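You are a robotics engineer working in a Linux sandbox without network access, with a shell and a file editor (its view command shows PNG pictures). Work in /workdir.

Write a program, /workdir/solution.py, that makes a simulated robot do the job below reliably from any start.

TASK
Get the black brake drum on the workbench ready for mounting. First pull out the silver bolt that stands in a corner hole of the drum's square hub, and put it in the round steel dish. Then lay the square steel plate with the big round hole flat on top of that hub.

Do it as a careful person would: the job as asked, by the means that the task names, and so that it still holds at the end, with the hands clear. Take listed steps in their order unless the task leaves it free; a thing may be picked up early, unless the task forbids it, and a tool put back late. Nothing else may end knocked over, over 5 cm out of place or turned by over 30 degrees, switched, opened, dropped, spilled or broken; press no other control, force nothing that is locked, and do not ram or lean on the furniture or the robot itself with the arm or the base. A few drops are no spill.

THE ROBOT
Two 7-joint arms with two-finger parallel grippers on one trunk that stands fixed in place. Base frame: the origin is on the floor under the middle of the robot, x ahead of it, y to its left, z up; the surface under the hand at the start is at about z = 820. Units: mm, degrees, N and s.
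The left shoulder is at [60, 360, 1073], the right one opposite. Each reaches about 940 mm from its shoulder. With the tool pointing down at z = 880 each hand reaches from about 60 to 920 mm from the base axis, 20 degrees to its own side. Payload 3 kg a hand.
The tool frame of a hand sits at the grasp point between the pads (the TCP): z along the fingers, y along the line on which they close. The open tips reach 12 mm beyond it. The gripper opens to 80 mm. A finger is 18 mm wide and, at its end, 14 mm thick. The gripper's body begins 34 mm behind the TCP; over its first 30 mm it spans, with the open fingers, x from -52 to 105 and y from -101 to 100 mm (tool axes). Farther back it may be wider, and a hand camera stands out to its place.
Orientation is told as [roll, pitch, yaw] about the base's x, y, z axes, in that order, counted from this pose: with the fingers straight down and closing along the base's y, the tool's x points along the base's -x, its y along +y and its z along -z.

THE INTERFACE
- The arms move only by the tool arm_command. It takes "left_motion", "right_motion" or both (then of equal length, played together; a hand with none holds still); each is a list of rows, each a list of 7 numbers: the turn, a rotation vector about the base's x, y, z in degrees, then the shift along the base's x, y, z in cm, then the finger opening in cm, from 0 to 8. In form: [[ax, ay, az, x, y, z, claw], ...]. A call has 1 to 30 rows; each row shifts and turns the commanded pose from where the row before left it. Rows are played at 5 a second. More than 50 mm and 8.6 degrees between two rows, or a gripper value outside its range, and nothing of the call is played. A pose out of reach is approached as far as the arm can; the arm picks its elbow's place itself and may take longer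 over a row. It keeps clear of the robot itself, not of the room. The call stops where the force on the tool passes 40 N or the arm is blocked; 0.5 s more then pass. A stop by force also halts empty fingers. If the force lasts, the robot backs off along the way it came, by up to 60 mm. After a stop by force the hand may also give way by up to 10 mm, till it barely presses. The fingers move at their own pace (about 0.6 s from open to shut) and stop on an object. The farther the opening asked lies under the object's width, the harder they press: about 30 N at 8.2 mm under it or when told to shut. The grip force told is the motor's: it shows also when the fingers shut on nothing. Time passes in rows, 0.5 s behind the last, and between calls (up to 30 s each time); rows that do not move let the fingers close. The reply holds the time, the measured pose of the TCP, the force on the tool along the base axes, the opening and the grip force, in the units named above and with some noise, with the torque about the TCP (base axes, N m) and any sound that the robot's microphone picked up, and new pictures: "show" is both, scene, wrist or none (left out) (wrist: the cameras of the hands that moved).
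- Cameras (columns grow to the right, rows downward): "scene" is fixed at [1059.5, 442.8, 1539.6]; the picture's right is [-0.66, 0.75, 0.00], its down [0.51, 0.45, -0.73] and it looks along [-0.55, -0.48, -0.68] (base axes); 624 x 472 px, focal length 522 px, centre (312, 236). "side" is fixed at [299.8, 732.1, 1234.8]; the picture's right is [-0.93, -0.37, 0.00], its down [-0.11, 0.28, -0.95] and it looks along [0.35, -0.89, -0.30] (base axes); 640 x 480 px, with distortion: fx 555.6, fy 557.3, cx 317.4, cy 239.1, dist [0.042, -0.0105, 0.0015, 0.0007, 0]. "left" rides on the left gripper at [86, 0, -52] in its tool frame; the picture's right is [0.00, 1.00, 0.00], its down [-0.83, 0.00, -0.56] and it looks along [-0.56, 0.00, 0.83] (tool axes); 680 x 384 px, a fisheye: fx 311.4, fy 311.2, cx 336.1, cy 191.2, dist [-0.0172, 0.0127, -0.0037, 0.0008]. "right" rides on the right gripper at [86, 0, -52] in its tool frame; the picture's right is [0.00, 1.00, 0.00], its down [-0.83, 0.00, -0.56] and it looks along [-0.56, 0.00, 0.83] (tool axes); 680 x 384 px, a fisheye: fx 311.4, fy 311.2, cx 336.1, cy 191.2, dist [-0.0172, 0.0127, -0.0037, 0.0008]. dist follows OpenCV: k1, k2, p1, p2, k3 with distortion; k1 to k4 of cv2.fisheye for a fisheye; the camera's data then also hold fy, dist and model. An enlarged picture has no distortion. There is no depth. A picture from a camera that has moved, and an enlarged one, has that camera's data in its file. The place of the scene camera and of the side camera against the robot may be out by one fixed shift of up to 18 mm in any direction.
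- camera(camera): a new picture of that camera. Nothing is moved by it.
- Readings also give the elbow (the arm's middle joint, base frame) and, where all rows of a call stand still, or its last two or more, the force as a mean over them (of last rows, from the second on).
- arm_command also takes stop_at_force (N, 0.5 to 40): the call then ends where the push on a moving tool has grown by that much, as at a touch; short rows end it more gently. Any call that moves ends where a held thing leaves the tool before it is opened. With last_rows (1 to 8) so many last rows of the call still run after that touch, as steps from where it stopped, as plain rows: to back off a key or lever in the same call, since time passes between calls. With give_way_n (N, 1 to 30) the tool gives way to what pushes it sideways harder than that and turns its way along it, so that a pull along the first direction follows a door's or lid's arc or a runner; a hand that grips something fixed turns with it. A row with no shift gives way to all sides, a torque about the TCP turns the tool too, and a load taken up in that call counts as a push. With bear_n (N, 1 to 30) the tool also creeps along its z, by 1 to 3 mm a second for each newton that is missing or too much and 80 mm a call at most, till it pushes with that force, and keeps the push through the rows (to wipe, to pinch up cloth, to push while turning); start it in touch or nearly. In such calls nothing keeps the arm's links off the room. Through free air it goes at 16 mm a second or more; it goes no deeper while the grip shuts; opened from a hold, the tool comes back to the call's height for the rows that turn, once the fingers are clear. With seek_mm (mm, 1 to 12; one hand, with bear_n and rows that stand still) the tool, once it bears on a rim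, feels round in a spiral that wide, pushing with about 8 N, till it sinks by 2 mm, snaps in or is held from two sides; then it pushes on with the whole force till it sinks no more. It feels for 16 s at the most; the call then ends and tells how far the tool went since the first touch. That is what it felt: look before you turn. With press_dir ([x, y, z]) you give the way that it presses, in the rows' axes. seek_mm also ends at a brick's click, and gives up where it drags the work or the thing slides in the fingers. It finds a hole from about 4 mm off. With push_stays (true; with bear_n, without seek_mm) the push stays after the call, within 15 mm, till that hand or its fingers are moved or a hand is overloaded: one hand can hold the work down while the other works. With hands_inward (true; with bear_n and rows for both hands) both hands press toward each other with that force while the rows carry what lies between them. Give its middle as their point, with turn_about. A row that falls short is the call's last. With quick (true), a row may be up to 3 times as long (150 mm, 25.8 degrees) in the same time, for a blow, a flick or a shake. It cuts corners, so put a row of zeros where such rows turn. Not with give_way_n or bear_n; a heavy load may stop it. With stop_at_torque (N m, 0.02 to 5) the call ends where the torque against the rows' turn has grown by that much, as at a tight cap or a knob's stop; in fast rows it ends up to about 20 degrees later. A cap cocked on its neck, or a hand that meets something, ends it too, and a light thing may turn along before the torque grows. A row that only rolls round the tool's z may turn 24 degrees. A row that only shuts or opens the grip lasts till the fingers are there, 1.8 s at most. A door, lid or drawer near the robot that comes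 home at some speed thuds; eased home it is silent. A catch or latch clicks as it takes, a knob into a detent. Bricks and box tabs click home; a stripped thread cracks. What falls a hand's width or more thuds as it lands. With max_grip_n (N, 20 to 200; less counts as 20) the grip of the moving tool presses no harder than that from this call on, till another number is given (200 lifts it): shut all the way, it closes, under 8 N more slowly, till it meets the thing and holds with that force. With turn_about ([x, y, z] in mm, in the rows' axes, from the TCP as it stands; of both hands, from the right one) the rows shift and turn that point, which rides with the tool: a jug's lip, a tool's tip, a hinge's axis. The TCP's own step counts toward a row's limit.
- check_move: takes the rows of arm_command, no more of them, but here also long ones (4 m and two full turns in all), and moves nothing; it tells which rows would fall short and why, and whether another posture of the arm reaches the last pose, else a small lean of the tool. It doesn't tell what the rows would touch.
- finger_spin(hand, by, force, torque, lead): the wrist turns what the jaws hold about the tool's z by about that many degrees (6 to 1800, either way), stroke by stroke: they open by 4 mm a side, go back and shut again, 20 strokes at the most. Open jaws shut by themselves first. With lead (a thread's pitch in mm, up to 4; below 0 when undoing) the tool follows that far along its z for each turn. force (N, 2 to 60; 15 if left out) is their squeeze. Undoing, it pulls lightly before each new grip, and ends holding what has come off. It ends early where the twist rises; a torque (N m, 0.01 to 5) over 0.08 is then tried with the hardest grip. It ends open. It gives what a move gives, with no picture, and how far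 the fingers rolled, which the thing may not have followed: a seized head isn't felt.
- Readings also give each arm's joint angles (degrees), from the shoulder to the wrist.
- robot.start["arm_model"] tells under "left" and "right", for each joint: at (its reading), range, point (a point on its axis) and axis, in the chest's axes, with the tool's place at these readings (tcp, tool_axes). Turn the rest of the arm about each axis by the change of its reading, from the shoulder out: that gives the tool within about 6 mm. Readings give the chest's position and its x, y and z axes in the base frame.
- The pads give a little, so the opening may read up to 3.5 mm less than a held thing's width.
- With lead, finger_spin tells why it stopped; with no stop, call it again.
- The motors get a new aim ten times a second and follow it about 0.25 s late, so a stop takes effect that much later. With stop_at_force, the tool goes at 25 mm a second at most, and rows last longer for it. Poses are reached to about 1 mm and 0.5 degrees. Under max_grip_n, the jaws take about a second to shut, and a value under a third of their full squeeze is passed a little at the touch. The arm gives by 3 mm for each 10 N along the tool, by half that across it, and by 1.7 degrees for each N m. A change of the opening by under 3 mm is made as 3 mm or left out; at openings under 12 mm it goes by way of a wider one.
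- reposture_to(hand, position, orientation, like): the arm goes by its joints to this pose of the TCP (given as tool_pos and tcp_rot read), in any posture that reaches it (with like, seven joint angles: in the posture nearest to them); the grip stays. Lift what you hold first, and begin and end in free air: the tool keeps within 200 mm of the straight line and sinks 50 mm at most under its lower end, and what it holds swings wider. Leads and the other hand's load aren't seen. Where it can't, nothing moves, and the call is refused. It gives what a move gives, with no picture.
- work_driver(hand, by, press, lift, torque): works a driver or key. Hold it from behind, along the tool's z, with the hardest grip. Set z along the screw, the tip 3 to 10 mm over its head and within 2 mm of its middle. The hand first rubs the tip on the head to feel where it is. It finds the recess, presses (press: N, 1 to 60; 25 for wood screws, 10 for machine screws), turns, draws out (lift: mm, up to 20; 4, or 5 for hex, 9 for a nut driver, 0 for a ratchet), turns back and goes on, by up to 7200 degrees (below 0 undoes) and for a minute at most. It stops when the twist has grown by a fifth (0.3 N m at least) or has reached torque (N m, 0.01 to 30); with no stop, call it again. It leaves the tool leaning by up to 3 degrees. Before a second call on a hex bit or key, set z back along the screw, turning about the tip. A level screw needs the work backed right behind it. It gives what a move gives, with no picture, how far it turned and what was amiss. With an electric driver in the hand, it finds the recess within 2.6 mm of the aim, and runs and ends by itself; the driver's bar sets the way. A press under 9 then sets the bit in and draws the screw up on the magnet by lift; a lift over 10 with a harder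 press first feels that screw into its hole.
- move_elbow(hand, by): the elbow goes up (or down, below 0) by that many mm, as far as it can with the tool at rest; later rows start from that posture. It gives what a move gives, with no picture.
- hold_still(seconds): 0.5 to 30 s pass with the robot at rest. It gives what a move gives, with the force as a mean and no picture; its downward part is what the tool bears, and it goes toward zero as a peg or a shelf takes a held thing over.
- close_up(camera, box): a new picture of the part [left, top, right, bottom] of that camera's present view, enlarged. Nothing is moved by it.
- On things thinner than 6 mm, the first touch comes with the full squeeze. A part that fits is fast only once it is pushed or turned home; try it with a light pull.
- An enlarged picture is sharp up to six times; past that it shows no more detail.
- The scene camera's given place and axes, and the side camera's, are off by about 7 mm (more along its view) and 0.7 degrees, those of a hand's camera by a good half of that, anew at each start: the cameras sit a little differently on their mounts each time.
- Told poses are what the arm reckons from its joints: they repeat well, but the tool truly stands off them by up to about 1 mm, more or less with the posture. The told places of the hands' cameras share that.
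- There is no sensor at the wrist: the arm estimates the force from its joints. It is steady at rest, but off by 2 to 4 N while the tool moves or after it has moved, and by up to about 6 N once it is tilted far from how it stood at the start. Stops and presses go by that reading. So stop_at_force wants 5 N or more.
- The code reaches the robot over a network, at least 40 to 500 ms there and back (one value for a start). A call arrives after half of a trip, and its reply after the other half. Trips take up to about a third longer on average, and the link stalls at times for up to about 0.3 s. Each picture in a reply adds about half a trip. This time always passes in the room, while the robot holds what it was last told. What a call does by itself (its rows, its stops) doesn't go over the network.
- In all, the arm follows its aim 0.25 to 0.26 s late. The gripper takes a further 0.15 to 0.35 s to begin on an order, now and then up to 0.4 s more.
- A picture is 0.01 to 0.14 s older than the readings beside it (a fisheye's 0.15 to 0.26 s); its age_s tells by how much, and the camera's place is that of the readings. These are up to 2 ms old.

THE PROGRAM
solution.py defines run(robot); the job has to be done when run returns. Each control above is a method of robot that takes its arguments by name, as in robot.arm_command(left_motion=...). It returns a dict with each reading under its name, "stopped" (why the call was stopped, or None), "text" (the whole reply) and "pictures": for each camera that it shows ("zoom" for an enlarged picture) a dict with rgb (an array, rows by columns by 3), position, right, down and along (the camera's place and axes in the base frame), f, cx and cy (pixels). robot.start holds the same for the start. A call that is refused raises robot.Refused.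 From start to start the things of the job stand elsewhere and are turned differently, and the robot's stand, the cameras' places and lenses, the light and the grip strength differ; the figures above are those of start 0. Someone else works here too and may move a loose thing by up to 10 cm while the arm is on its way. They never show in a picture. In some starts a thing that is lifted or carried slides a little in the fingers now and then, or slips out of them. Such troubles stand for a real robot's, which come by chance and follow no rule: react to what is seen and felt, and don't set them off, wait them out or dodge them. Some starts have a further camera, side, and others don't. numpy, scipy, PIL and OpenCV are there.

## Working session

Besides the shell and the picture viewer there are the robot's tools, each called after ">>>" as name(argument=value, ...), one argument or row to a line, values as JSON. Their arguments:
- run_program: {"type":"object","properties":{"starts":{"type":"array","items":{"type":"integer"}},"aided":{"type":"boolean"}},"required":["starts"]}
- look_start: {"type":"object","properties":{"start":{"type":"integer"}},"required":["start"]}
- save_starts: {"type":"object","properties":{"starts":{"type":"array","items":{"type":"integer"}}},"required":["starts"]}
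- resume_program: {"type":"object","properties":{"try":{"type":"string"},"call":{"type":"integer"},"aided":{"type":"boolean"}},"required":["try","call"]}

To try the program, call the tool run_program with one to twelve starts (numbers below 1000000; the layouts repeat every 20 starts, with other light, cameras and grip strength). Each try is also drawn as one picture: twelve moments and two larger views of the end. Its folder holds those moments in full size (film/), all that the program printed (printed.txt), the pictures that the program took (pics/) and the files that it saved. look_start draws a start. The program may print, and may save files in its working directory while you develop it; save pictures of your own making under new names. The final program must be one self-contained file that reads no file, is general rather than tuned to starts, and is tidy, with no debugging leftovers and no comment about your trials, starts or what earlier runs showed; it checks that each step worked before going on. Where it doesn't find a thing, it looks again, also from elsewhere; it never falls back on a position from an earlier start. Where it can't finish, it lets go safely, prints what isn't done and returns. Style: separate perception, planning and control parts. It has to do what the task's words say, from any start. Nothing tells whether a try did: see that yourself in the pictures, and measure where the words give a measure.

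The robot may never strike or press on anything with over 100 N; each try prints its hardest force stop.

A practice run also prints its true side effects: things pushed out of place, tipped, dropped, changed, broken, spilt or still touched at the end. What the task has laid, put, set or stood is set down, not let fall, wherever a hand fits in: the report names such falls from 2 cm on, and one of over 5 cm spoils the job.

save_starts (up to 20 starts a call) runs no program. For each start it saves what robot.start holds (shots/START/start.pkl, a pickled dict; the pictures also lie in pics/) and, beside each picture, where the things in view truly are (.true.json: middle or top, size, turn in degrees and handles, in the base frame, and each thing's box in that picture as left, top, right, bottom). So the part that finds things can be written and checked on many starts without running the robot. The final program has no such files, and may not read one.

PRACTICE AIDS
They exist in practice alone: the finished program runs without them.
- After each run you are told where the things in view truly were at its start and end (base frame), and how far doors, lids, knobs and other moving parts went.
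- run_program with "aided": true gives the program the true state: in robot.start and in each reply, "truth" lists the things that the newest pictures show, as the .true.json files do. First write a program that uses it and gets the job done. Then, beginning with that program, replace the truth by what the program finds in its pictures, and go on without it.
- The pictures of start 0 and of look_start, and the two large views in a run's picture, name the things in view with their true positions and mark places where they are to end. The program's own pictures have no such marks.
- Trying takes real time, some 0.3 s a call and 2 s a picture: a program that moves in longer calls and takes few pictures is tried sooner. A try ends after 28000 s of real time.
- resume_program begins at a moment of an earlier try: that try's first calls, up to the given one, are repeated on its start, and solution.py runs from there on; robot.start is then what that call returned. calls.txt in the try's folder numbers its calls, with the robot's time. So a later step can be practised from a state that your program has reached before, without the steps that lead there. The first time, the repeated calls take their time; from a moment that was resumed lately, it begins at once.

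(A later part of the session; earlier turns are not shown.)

```bash
cd /workdir && cat src/a_head.py src/b1_see.py src/b2_fit.py
```

```text
"""Get the brake drum ready: move the silver bolt from its hub to the dish, then lay the plate on the hub.

The plate is wider than the jaws open, so it is carried by spreading both fingers inside its big hole.
Parts of this file: geometry, perception, planning, control, and the job that ties them together.
Lengths are in mm, angles in degrees and forces in N; places are in the base frame.
"""
import itertools
from dataclasses import dataclass, field, replace
from functools import cached_property, lru_cache

import cv2
import numpy as np
from scipy import fft, ndimage
from scipy.linalg import block_diag
from scipy.optimize import least_squares
from scipy.spatial.transform import Rotation

# ======================================================================================
# Geometry
# ======================================================================================

BENCH_Z = 820.0                     # nominal; the hand feels for each surface that it works on

# Sizes of the parts. Heights count from the surface that a part stands on.
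CORNER_HOLES = np.array([[32.0, 36.0], [-32.0, 36.0], [-32.0, -36.0], [32.0, -36.0]])
DRUM_RADIUS, DRUM_RIM, DRUM_FACE, DRUM_FITTINGS = 124.3, 94.5, 98.0, 120.0
HUB_HALF, HUB_TOP = (45.3, 49.3), 122.0
BOSS_RADIUS, BOSS_TOP = 22.4, 137.0
BOLT_TOP, BOLT_LENGTH, BOLT_HEAD, FLANGE_RADIUS = 140.0, 41.0, 9.0, 10.5
BOLT_RINGS = np.array([(along, 4.8) for along in np.linspace(-20.5, 9.0, 11)]     # from its middle, and radius
                      + [(9.5, FLANGE_RADIUS), (11.3, FLANGE_RADIUS)] + [(along, 8.2) for along in (14.5, 17.5, 20.5)])
PLATE_HALF, PLATE_THICK, PLATE_RADIUS, BORE_RADIUS = (52.0, 56.0), 10.0, 72.0, 23.5
DISH_RADIUS, DISH_RIM, DISH_FLOOR_RADIUS, DISH_FLOOR = 73.0, 42.0, 61.0, 14.0
CLUTTER_TOP = 55.0                  # small things that lie about on the bench

# The hand, in its tool frame.
TIP_LENGTH, FINGER_HALF_WIDTH = 12.0, 9.0
FINGER_PROFILE = ((TIP_LENGTH, 14), (-4, 14), (-9, 18), (-15, 23), (-21, 27))        # z, and the thickness there
TOOL_DOWN = np.diag([-1.0, 1.0, -1.0])
UP = np.array([0.0, 0.0, 1.0])
SIDES = ("left", "right")


class Trouble(Exception):
    """A step did not work; the text says what was noticed."""


def turn(axis, degrees):
    return Rotation.from_euler(axis, degrees, degrees=True).as_matrix()


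def heading(degrees):
    return np.array([np.cos(np.radians(degrees)), np.sin(np.radians(degrees)), 0.0])


def bearing(vector):
    return float(np.degrees(np.arctan2(vector[1], vector[0])))


def wrap(angle, period=360.0):
    return (angle + period / 2) % period - period / 2


def span(a, b):
    """Level distance between two points, or between rows of points."""
    return np.linalg.norm(np.asarray(a)[..., :2] - np.asarray(b)[..., :2], axis=-1)


def box_points(xs, ys, zs):
    return np.array(list(itertools.product(xs, ys, zs)), float)


def bolt_drop(lean):
    """How far the lowest point of the bolt lies under its middle, when it leans that much from upright."""
    return float((BOLT_RINGS @ (-np.cos(np.radians(lean)), np.sin(np.radians(lean)))).max())


@dataclass(frozen=True)
class Pose:
    """A pose of the tool. It leans only about the line on which the fingers close, so the pads stay upright.

    The yaw is not wrapped, which keeps track of the wrist's winding. A positive tilt raises the camera.
    """
    pos: np.ndarray
    yaw: float
    tilt: float = 0.0

    @cached_property
    def axes(self):
        return turn("yz", [self.tilt, self.yaw]) @ TOOL_DOWN

    @property
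    def tip_drop(self):
        """How far the lowest corner of the finger tips lies under the TCP."""
        tilt = np.radians(self.tilt)
        return TIP_LENGTH * np.cos(tilt) + FINGER_HALF_WIDTH * abs(np.sin(tilt))

    def to_base(self, points):
        return self.pos + np.asarray(points) @ self.axes.T

    def shifted(self, shift):
        return replace(self, pos=self.pos + shift)

    def raised(self, height):
        return self.shifted(UP * height)

    def at_height(self, z):
        return self.raised(z - self.pos[2])

    def swung(self, centre, degrees):
        """This pose turned about the upright line through a point."""
        return Pose(centre + turn("z", degrees) @ (self.pos - centre), self.yaw + degrees, self.tilt)

    def towards(self, other, share):
        return Pose(self.pos + (other.pos - self.pos) * share, self.yaw + (other.yaw - self.yaw) * share,
                    self.tilt + (other.tilt - self.tilt) * share)


@dataclass(frozen=True)
class Place:
    """Where a part is: the middle of its underside, its axes, and how well a picture bears that out (0 to 1)."""
    pos: np.ndarray
    axes: np.ndarray = field(default_factory=lambda: np.eye(3))
    score: float = 0.0

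    @property
    def yaw(self):
        return bearing(self.axes[:, 0])

    @property
    def lean(self):
        return float(np.degrees(np.arccos(np.clip(self.axes[2, 2], -1, 1))))

    def to_base(self, points):
        return self.pos + np.asarray(points) @ self.axes.T

    def to_own(self, points):
        return (np.asarray(points) - self.pos) @ self.axes

    def above(self, height):
        return self.to_base(UP * height)

    def turned(self, degrees):
        return replace(self, axes=turn("z", degrees) @ self.axes)

    def laid_at(self, z):
        """This place, brought upright onto a surface at that height."""
        return Place(np.append(self.pos[:2], z), turn("z", self.yaw), self.score)

    def seen_from(self, frame):
        """This place in the frame of a tool pose or of another place."""
        return replace(self, pos=(self.pos - frame.pos) @ frame.axes, axes=frame.axes.T @ self.axes)

    def carried_by(self, frame):
        """The reverse of seen_from."""
        return replace(self, pos=frame.to_base(self.pos), axes=frame.axes @ self.axes)


# ======================================================================================
# Perception
# ======================================================================================

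@dataclass(frozen=True)
class View:
    """A picture, with the place of its camera. The axes are the picture's right, its down and the line of sight."""
    picture: dict
    tone: np.ndarray
    pos: np.ndarray
    axes: np.ndarray

    @classmethod
    def of(cls, picture):
        grey = picture["rgb"].astype(np.float32).mean(axis=2)
        axes = Rotation.from_matrix(np.column_stack([picture[key] for key in ("right", "down", "along")]))
        return cls(picture, cv2.GaussianBlur(np.log(grey + 14), (0, 0), 0.6), np.array(picture["position"], float),
                   axes.as_matrix())

    def remounted(self, mount):
        """The view with its camera shifted and turned in its own frame; mount holds the shift and the turn."""
        spin = Rotation.from_rotvec(mount[3:], degrees=True).as_matrix()
        return replace(self, pos=self.pos + self.axes @ mount[:3], axes=self.axes @ spin)

    def without(self, points):
        """The view with the region blanked out that the points enclose: what a held thing hides."""
        tone = self.tone.copy()
        cv2.fillConvexPoly(tone, cv2.convexHull(np.rint(self.project(points)).astype(np.int32)), np.nan)
        return replace(self, tone=tone)

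    def project(self, points):
        x, y, z = np.moveaxis((np.asarray(points) - self.pos) @ self.axes, -1, 0)
        lens = self.picture
        if lens.get("model") == "fisheye":
            radius = np.hypot(x, y) + 1e-9
            angle = np.arctan2(radius, z)
            scale = angle * np.polyval([*lens["dist"][::-1], 1], np.minimum(angle, 1.5) ** 2) / radius
            u, v = x * scale, y * scale
        else:
            u, v = (np.clip(part / np.maximum(z, 1e-3), -2, 2) for part in (x, y))
            if "dist" in lens:
                k1, k2, p1, p2, k3 = lens["dist"]
                r2 = u * u + v * v
                scale = np.polyval([k3, k2, k1, 1], r2)
                u, v = (u * scale + 2 * p1 * u * v + p2 * (r2 + 2 * u * u),
                        v * scale + 2 * p2 * u * v + p1 * (r2 + 2 * v * v))
        return np.stack([lens["cx"] + lens["f"] * u, lens["cy"] + lens.get("fy", lens["f"]) * v], axis=-1)

    def sample(self, points, image=None):
        """The tones (or the values of another image) at a grid of points; NaN outside the picture."""
        pixels = self.project(points).astype(np.float32)
        return cv2.remap(self.tone if image is None else image, pixels[..., 0], pixels[..., 1], cv2.INTER_LINEAR,
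                         borderValue=(np.nan,) * 3)


@dataclass(frozen=True)
class Outline:
    """Points on level edges of a part, in its own frame. Where `signed`, the normal points from dark to bright."""
    points: np.ndarray
    normals: np.ndarray
    signed: np.ndarray
    weights: np.ndarray

    def __add__(self, other):
        return Outline(*(np.concatenate(pair) for pair in zip(vars(self).values(), vars(other).values())))

    def __getitem__(self, chosen):
        return Outline(*(values[chosen] for values in vars(self).values()))


def edge(points, normals, height, inside, weight):
    """A closed edge with outward normals. inside: 1 if it is brighter there, -1 if darker, 0 if either may be."""
    count = len(points)
    return Outline(np.column_stack([points, np.full(count, height)]),
                   np.column_stack([normals, np.zeros(count)]) * (-inside or 1),
                   np.full(count, bool(inside)), np.full(count, weight / count))


def circle(radius, height, inside=0, weight=1.0, centre=(0, 0)):
    angles = np.linspace(0, 2 * np.pi, int(np.clip(radius * 1.6, 14, 90)), endpoint=False)
    normals = np.column_stack([np.cos(angles), np.sin(angles)])
    return edge(centre + radius * normals, normals, height, inside, weight)


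def square(half, height, inside, weight, corner):
    points, normals = [], []
    for sx, sy in itertools.product((1, -1), repeat=2):
        x, y = half[0] - corner, half[1] - corner
        bend = [(np.cos(a), np.sin(a)) for a in np.radians((20, 45, 70))]
        way = [(1, 0)] * 8 + bend + [(0, 1)] * 8
        steps = (np.arange(8) + 0.5) / 8
        core = [(x, y * s) for s in steps] + [(x, y)] * 3 + [(x * s, y) for s in steps]
        points.append((np.array(core) + corner * np.array(way)) * (sx, sy))
        normals.append(np.array(way) * (sx, sy))
    return edge(np.vstack(points), np.vstack(normals), height, inside, weight)


def corner_holes(radius, height, weight):
    holes = [circle(radius, height, -1, weight / 4, centre) for centre in CORNER_HOLES]
    return sum(holes[1:], holes[0])


@dataclass(frozen=True)
class Part:
    """How a part looks from close by and from afar, and the score that it reaches at least from afar."""
    name: str
    top: float
    outline: Outline
    rough_outline: Outline
    rough_score: float
    yaws: tuple = tuple(np.arange(0.0, 180.0, 3.0))


HUB_EDGES = (corner_holes(5.0, HUB_TOP, 0.35) + square(HUB_HALF, HUB_TOP, 1, 0.4, 14.5)
             + circle(BOSS_RADIUS, BOSS_TOP - 4, 1, 0.25))
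PLATE_EDGES = (corner_holes(5.8, PLATE_THICK, 0.4) + square(PLATE_HALF, PLATE_THICK, 0, 0.35, 12.5)
               + circle(BORE_RADIUS, PLATE_THICK, 0, 0.25))
DISH_EDGES = circle(DISH_RADIUS + 1.2, DISH_RIM, 0, 0.6) + circle(DISH_FLOOR_RADIUS + 2, DISH_FLOOR - 1.5, 0, 0.4)
DRUM_EDGE = circle(DRUM_RADIUS, DRUM_RIM, 0, 0.5)
DRUM = Part("drum", HUB_TOP, HUB_EDGES, HUB_EDGES + DRUM_EDGE, 0.42)
PLATE = Part("plate", PLATE_THICK, PLATE_EDGES, PLATE_EDGES, 0.55)
DISH = Part("dish", DISH_FLOOR, DISH_EDGES, DISH_EDGES, 0.55, (0.0,))
SURE = 0.62                         # the share of an outline that has to fit in a close view


def level_grid(low, high, step):
    """Points of a level grid between two corners, at the height of the first; rows run along x, columns along y."""
    x, y = np.meshgrid(np.arange(low[0], high[0], step), np.arange(low[1], high[1], step), indexing="ij")
    return np.dstack([x, y, np.full(x.shape, low[2])])


def look_up(grid, values, points):
    """What the values on a level grid come to at the points."""
    cells = (np.asarray(points) - grid[0, 0])[..., :2] / span(grid[1, 0], grid[0, 0])
    return ndimage.map_coordinates(values, np.moveaxis(cells, -1, 0), order=1)


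def edge_field(view, grid, faint=0.02):
    """The direction of the edge at each point of the grid as a complex number, of length near 1 for a clear edge."""
    tone = cv2.GaussianBlur(view.sample(grid), (0, 0), 0.8)
    along_x, along_y = np.gradient(tone)
    slope = np.nan_to_num(along_x + 1j * along_y)
    return (slope / np.sqrt(abs(slope) ** 2 + faint ** 2)).astype(np.complex64)


def search(view, outline, low, high, step, yaws=(0.0,), count=1):
    """The best places of an upright part between two corners; the first corner gives the height it stands at."""
    margin = span(outline.points, (0, 0)).max() + 3 * step
    grid = level_grid(np.subtract(low, (margin, margin, 0)), np.add(high, (margin, margin, 0)), step)
    shape = [fft.next_fast_len(size) for size in grid.shape[:2]]
    layers = []
    for height, signed in sorted(set(zip(outline.points[:, 2], outline.signed))):
        edges = edge_field(view, grid + height * UP)
        chosen = (outline.points[:, 2] == height) & (outline.signed == signed)
        edges = edges if signed else ndimage.gaussian_filter(edges ** 2, 1.0)
        layers.append((outline[chosen], 1 if signed else 2, fft.fft2(edges, shape) / float(outline.weights.sum())))
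    best, best_yaw = np.full(grid.shape[:2], -1.0), np.zeros(grid.shape[:2])
    for yaw in yaws:
        spectrum, spin = 0, np.exp(1j * np.radians(yaw))
        for part, power, edges in layers:
            cells = (part.points[:, 0] + 1j * part.points[:, 1]) * spin / step
            template = np.zeros(shape, np.complex64)
            np.add.at(template, (np.rint(cells.real).astype(int), np.rint(cells.imag).astype(int)),
                      part.weights * ((part.normals[:, 0] + 1j * part.normals[:, 1]) * spin) ** power)
            spectrum = spectrum + edges * np.conj(fft.fft2(template))
        scores = fft.ifft2(spectrum).real[:grid.shape[0], :grid.shape[1]]
        best, best_yaw = np.maximum(scores, best), np.where(scores > best, yaw, best_yaw)
    best[np.any((grid < low)[..., :2] | (grid > high)[..., :2], axis=-1)] = -1
    places = []
    for _ in range(count):
        cell = np.unravel_index(np.argmax(best), best.shape)
        places.append(Place(grid[cell], turn("z", best_yaw[cell]), float(best[cell])))
        best[span(grid, grid[cell]) < margin / 2] = -1
    return places


@dataclass(frozen=True)
class Match:
    """Points of an outline, and the edges that were found for them in a view: a pixel and the way across it."""
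    outline: Outline
    pixels: np.ndarray
    across: np.ndarray

    def __getitem__(self, chosen):
        return Match(self.outline[chosen], self.pixels[chosen], self.across[chosen])

    def misses(self, view, place):
        return ((view.project(place.to_base(self.outline.points)) - self.pixels) * self.across).sum(axis=1)


def trace(view, outline, place, within):
    """Looks for the edge of each point of the outline, up to `within` mm to either side of where it should be."""
    offsets = np.arange(-within - 0.4, within + 0.5, 0.2)
    lines = place.to_base(outline.points[:, None] + offsets[:, None] * outline.normals[:, None])
    pixels = view.project(lines)
    stride = np.linalg.norm(pixels[:, -1] - pixels[:, 0], axis=1) / len(offsets) + 1e-9
    slope = ndimage.gaussian_filter1d(view.sample(lines), 1.5, axis=1, order=1, mode="nearest")
    slope = np.nan_to_num(slope) / stride[:, None]
    slope = np.where(outline.signed[:, None], slope, abs(slope))
    peaks = (slope == ndimage.maximum_filter1d(slope, 3, axis=1)) & (slope > 0.015) & (abs(offsets) <= within)
    best = np.argmax(peaks * slope * np.exp(-(offsets / within) ** 2), axis=1)
    found = np.flatnonzero(peaks.any(axis=1))
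    points = lines[found, best[found]]
    along = view.project(points + np.cross(UP, outline.normals[found]) @ place.axes.T * 0.5) - view.project(points)
    across = along[:, ::-1] * (1, -1) / np.linalg.norm(along, axis=1, keepdims=True)
    return Match(outline[found], pixels[found, best[found]], across)


def nudged(place, change):
    """The place shifted by change[:3], and turned by the rotation vector change[3:]."""
    return replace(place, pos=place.pos + change[:3],
                   axes=Rotation.from_rotvec(change[3:], degrees=True).as_matrix() @ place.axes)


def weighed(match, misses, pixel_noise=0.7, worth=12.0):
    """Residuals in which stray edges count for little, and a whole outline as much as `worth` sure points."""
    return np.sign(misses) * np.sqrt(worth * match.outline.weights * np.log1p((misses / pixel_noise) ** 2))


def refine(view, outline, guess, leeway):
    """Fits the outline to the edges in the view. leeway: how far each of the six values of a nudge may be off."""
    change = np.zeros(6)
    for within in (4.0, 3.0, 2.0, 1.4):
        match = trace(view, outline, nudged(guess, change * leeway), within)
        change = least_squares(lambda c: np.append(
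            weighed(match, match.misses(view, nudged(guess, c * leeway)), within / 2), c), change, max_nfev=12).x
    place = nudged(guess, change * leeway)
    match = match[abs(match.misses(view, place)) < 1.3]
    shown = outline.weights[np.isfinite(view.sample(place.to_base(outline.points)[None])[0])].sum()
    return replace(place, score=float(match.outline.weights.sum() / max(shown, 0.75 * outline.weights.sum()))), match


def locate(view, outline, near, within, heights=(0.0,), yaws=np.arange(0.0, 180.0, 4.0), lean=0.3):
    """The place of a part up to `within` mm from a point, at about one of the heights over it, and its match."""
    corner = np.array([within, within, 0.0])
    guess = max((search(view, outline, near + height * UP - corner, near + height * UP + corner, 1.5, yaws)[0]
                 for height in heights), key=lambda place: place.score)
    guesses = [guess, guess.turned(90)] if np.ptp(yaws) > 90 else [guess]
    leeway = np.array([10, 10, 5, lean, lean, 10])
    return max((refine(view, outline, guess, leeway) for guess in guesses), key=lambda fit: fit[0].score)


class Eye:
    """The camera on one hand. It learns how it truly sits from views, from several sides, of parts that stand still.

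    Its state holds the camera's mount, and then the x, y and yaw of the part that it saw last.
    """

    def __init__(self):
        self.state = np.zeros(9)
        self.covariance = np.diag([2.5, 2.5, 6.0, 0.3, 0.3, 0.3, 1e3, 1e3, 1e3]) ** 2
        self.trained = False

    def view(self, picture):
        return View.of(picture).remounted(self.state[:6])

    def find(self, picture, part, near, within):
        """The place of an upright part that stands at the height of `near`, or None."""
        heights = (0.0,) if self.trained else (-12.0, -6.0, 0.0, 6.0, 12.0)
        place, match = locate(self.view(picture), part.outline, near, within, heights, part.yaws)
        if place.score < SURE or abs(place.pos[2] - near[2]) > (5 if self.trained else 22):
            return None
        self.learn(View.of(picture), match, place, near[2])
        return Place(np.append(self.state[6:8], near[2]), turn("z", self.state[8]), place.score)

    def learn(self, view, match, place, z):
        """Takes in a sighting, as a further one of the last part unless that would fit badly."""
        def residuals(state, mean, root):
            part = Place(np.append(state[6:8], z), turn("z", state[8]))
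            misses = match.misses(view.remounted(state[:6]), part) * np.sqrt(20 * match.outline.weights)
            return np.append(misses, root @ (state - mean))

        start = np.array([*self.state[:6], *place.pos[:2], place.yaw])
        last = np.append(self.state[:8], place.yaw + wrap(self.state[8] - place.yaw, 180))
        priors = ((start, block_diag(self.covariance[:6, :6], 1e4 * np.eye(3))),
                  (last, self.covariance + np.diag([0] * 6 + [0.2, 0.2, 0.05])))
        anew, again = (least_squares(residuals, start, args=(mean, np.linalg.cholesky(np.linalg.inv(spread)).T))
                       for mean, spread in priors)
        fit = again if again.cost < anew.cost + 8 else anew
        self.state, self.covariance, self.trained = fit.x, np.linalg.inv(fit.jac.T @ fit.jac), True


def rough_places(view, part, z, count=3):
    """Likely places of a part anywhere on the bench, best first."""
    places = search(view, part.rough_outline, (150, -950, z), (1150, 950, z), 2.5, part.yaws[::2], 12)
    if part is DISH:
        places = [replace(place, score=place.score + glitter(view, place.above(DISH_FLOOR + 8))) for place in places]
    return sorted((place for place in places if place.score > part.rough_score), key=lambda place: -place.score)[:count]


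def glitter(view, centre):
    """How much detail, other than plain edges, there is about a point. The shiny dish has a lot, painted rings none."""
    grid = level_grid(centre - (60, 60, 0), centre + (60, 60, 0), 2.0)
    edges = edge_field(view, grid, 0.03)
    detail = ndimage.gaussian_filter(abs(edges) ** 2, 4) - abs(ndimage.gaussian_filter(edges ** 2, 4))
    return float(detail[span(grid, centre) < 50].mean())


def open_holes(view, drum):
    """Tells for each corner hole of the hub whether the view shows it empty: dark, against a lighter rim."""
    def tones(radius, centre):
        return view.sample(drum.to_base(circle(radius, HUB_TOP, centre=centre).points)[None])

    return np.array([np.percentile(tones(7.5, hole), 25) - np.median(tones(3, hole)) > 0.35 for hole in CORNER_HOLES])


@dataclass(frozen=True)
class Chart:
    """Which cells of a level grid are taken."""
    grid: np.ndarray
    taken: np.ndarray

    @property
    def step(self):
        return self.grid[1, 0, 0] - self.grid[0, 0, 0]

    @cached_property
    def distances(self):
        return ndimage.distance_transform_edt(np.pad(~self.taken, 1))[1:-1, 1:-1] * self.step

    def room(self, points):
        """The distance of points from the nearest taken cell."""
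        return look_up(self.grid, self.distances, points)

    def share_taken(self, points):
        return float(np.mean(self.room(points) < 1))

    def without(self, points, radius):
        """The chart with the cells freed that lie that near to any of the points."""
        return replace(self, taken=self.taken & (span(self.grid[..., None, :], points).min(axis=-1) > radius))


def dish_chart(view, dish):
    """What lies on the floor of the dish, told by its fine detail from the smooth sheen of the steel."""
    middle = dish.above(DISH_FLOOR + 4)
    grid = level_grid(middle - (70, 70, 0), middle + (70, 70, 0), 0.5)
    tone = view.sample(grid)
    fine = ndimage.gaussian_filter(tone, 1.0) - ndimage.gaussian_filter(tone, 3.5)
    busy = ~(ndimage.gaussian_filter(fine ** 2, 3) < 0.04 ** 2) & (span(grid, middle) < DISH_FLOOR_RADIUS - 5)
    brush = cv2.getStructuringElement(cv2.MORPH_ELLIPSE, (11, 11))
    things = cv2.morphologyEx(cv2.morphologyEx(np.uint8(busy), cv2.MORPH_CLOSE, brush), cv2.MORPH_OPEN, brush)
    return Chart(grid, (things > 0) | (span(grid, middle) > DISH_FLOOR_RADIUS))


def bench_chart(view, plate):
    """The bare bench: the smooth region round the plate, with its own place. Painted lines are passed over."""
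    grid = level_grid((100, -950, plate.pos[2]), (1200, 950), 4.0)
    colours = view.sample(grid, np.log(view.picture["rgb"].astype(np.float32) + 14))
    seen = np.isfinite(colours).all(axis=2)
    colours = ndimage.median_filter(np.nan_to_num(colours), (5, 5, 1))
    tone = colours.mean(axis=2, keepdims=True)
    slopes = ndimage.gaussian_gradient_magnitude(np.dstack([tone, 4 * (colours - tone)]), 0.8, axes=(0, 1))
    regions = ndimage.label(ndimage.binary_opening(seen & (slopes.max(axis=2) < 0.07), iterations=2))[0]
    votes = np.bincount(regions[abs(span(grid, plate.pos) - PLATE_RADIUS - 20) < 10], minlength=2)
    own = span(grid, plate.pos) < PLATE_RADIUS + 12
    return Chart(grid, (regions != 1 + np.argmax(votes[1:])) & ~own)


def sight_held_plate(view, expected):
    """The place of the plate, which is about where expected and may lean, or None."""
    place, _ = locate(view, PLATE.outline, expected.pos, 9, yaws=expected.yaw + np.arange(-14, 15, 2.0), lean=4.0)
    return place if place.score > 0.5 else None


def has_stayed(view, outline, place):
    """Whether a part is still at its place, though the view may show only a piece of its outline."""
    here, anywhere = (search(view, outline, place.pos - corner, place.pos + corner, 2.0, (place.yaw,))[0]
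                      for corner in ((7, 7, 0), (110, 110, 0)))
    return here.score > 0.8 * anywhere.score


def by_label(views, drum):
    """The drum's place, turned so that its white label lies toward its -y. That tells where its fittings stand."""
    spots = drum.to_base([[(x, y, DRUM_FACE) for x in range(-20, 21, 4)] for y in (-80, 80)])
    near, far = np.nan_to_num([view.sample(spots) for view in views]).mean(axis=2).max(axis=0)
    return drum if near > far else drum.turned(180)
```

```bash
cd /workdir && cat mont.py | head -30; cat runs/030_start90/pics/034_left.json; python3 - <<'E'
from PIL import Image
import glob
fs=['011','015','034','068','102','135']
ims=[Image.open(f'runs/030_start90/pics/{f}_left.png') for f in fs]
W,H=ims[0].size
m=Image.new('RGB',(W*2,H*3))
for i,im in enumerate(ims): m.paste(im,((i%2)*W,(i//2)*H))
m.save('/tmp/m90.png')
E
ls runs/030_start90/pics | grep png | tr '\n' ' '
```

```text
import cv2,numpy as np,sys
def mont(ims,cols,out,scale=1.0,labels=None):
    h=max(i.shape[0] for i in ims);w=max(i.shape[1] for i in ims)
    rows=(len(ims)+cols-1)//cols
    M=np.zeros((rows*h,cols*w,3),np.uint8)
    for k,i in enumerate(ims):
        if i.ndim==2: i=cv2.cvtColor(i,cv2.COLOR_GRAY2BGR)
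        i=i.copy()
        if labels: cv2.putText(i,str(labels[k]),(4,16),0,0.55,(0,255,255),2)
        M[k//cols*h:k//cols*h+i.shape[0],k%cols*w:k%cols*w+i.shape[1]]=i
    if scale!=1: M=cv2.resize(M,None,fx=scale,fy=scale,interpolation=cv2.INTER_AREA if scale<1 else cv2.INTER_CUBIC)
    cv2.imwrite(out,M)
if __name__=='__main__':
    mont([cv2.imread(f) for f in sys.argv[4:]],int(sys.argv[2]),sys.argv[1],float(sys.argv[3]),[f.split('/')[-1][:-4] for f in sys.argv[4:]])
{"position": [363.6, 423.3, 1039.6], "right": [0.0287, 0.9996, 0.0006], "down": [0.5848, -0.0172, 0.811], "along": [0.8107, -0.0229, -0.5851], "f": 311.4, "cx": 336.1, "cy": 191.2, "fy": 311.2, "dist": [-0.0172, 0.0127, -0.0037, 0.0008], "model": "fisheye", "age_s": 0.221}000_left.png 000_right.png 000_scene.png 000_side.png 006_scene.png 008_scene.png 011_left.png 015_left.png 018_left.png 022_left.png 025_left.png 029_left.png 034_left.png 042_scene.png 045_left.png 049_left.png 052_left.png 056_left.png 059_left.png 063_left.png 068_left.png 076_scene.png 079_left.png 083_left.png 086_left.png 090_left.png 093_left.png 097_left.png 102_left.png 110_scene.png 113_left.png 117_left.png 120_left.png 124_left.png 127_left.png 131_left.png 135_left.png 143_scene.png 146_left.png 149_left.png 153_left.png 156_left.png 159_left.png 163_left.png 167_left.png 175_scene.png 178_left.png 181_left.png 184_left.png 188_left.png 191_left.png 194_left.png 199_left.png 203_left.png 218_left.png 221_left.png 224_left.png 232_left.png 236_left.png 239_left.png 242_left.png 245_scene.png 246_scene.png 250_left.png 253_left.png 256_left.png 262_left.png 266_left.png 271_left.png 275_left.png 281_left.png 291_left.png 
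```

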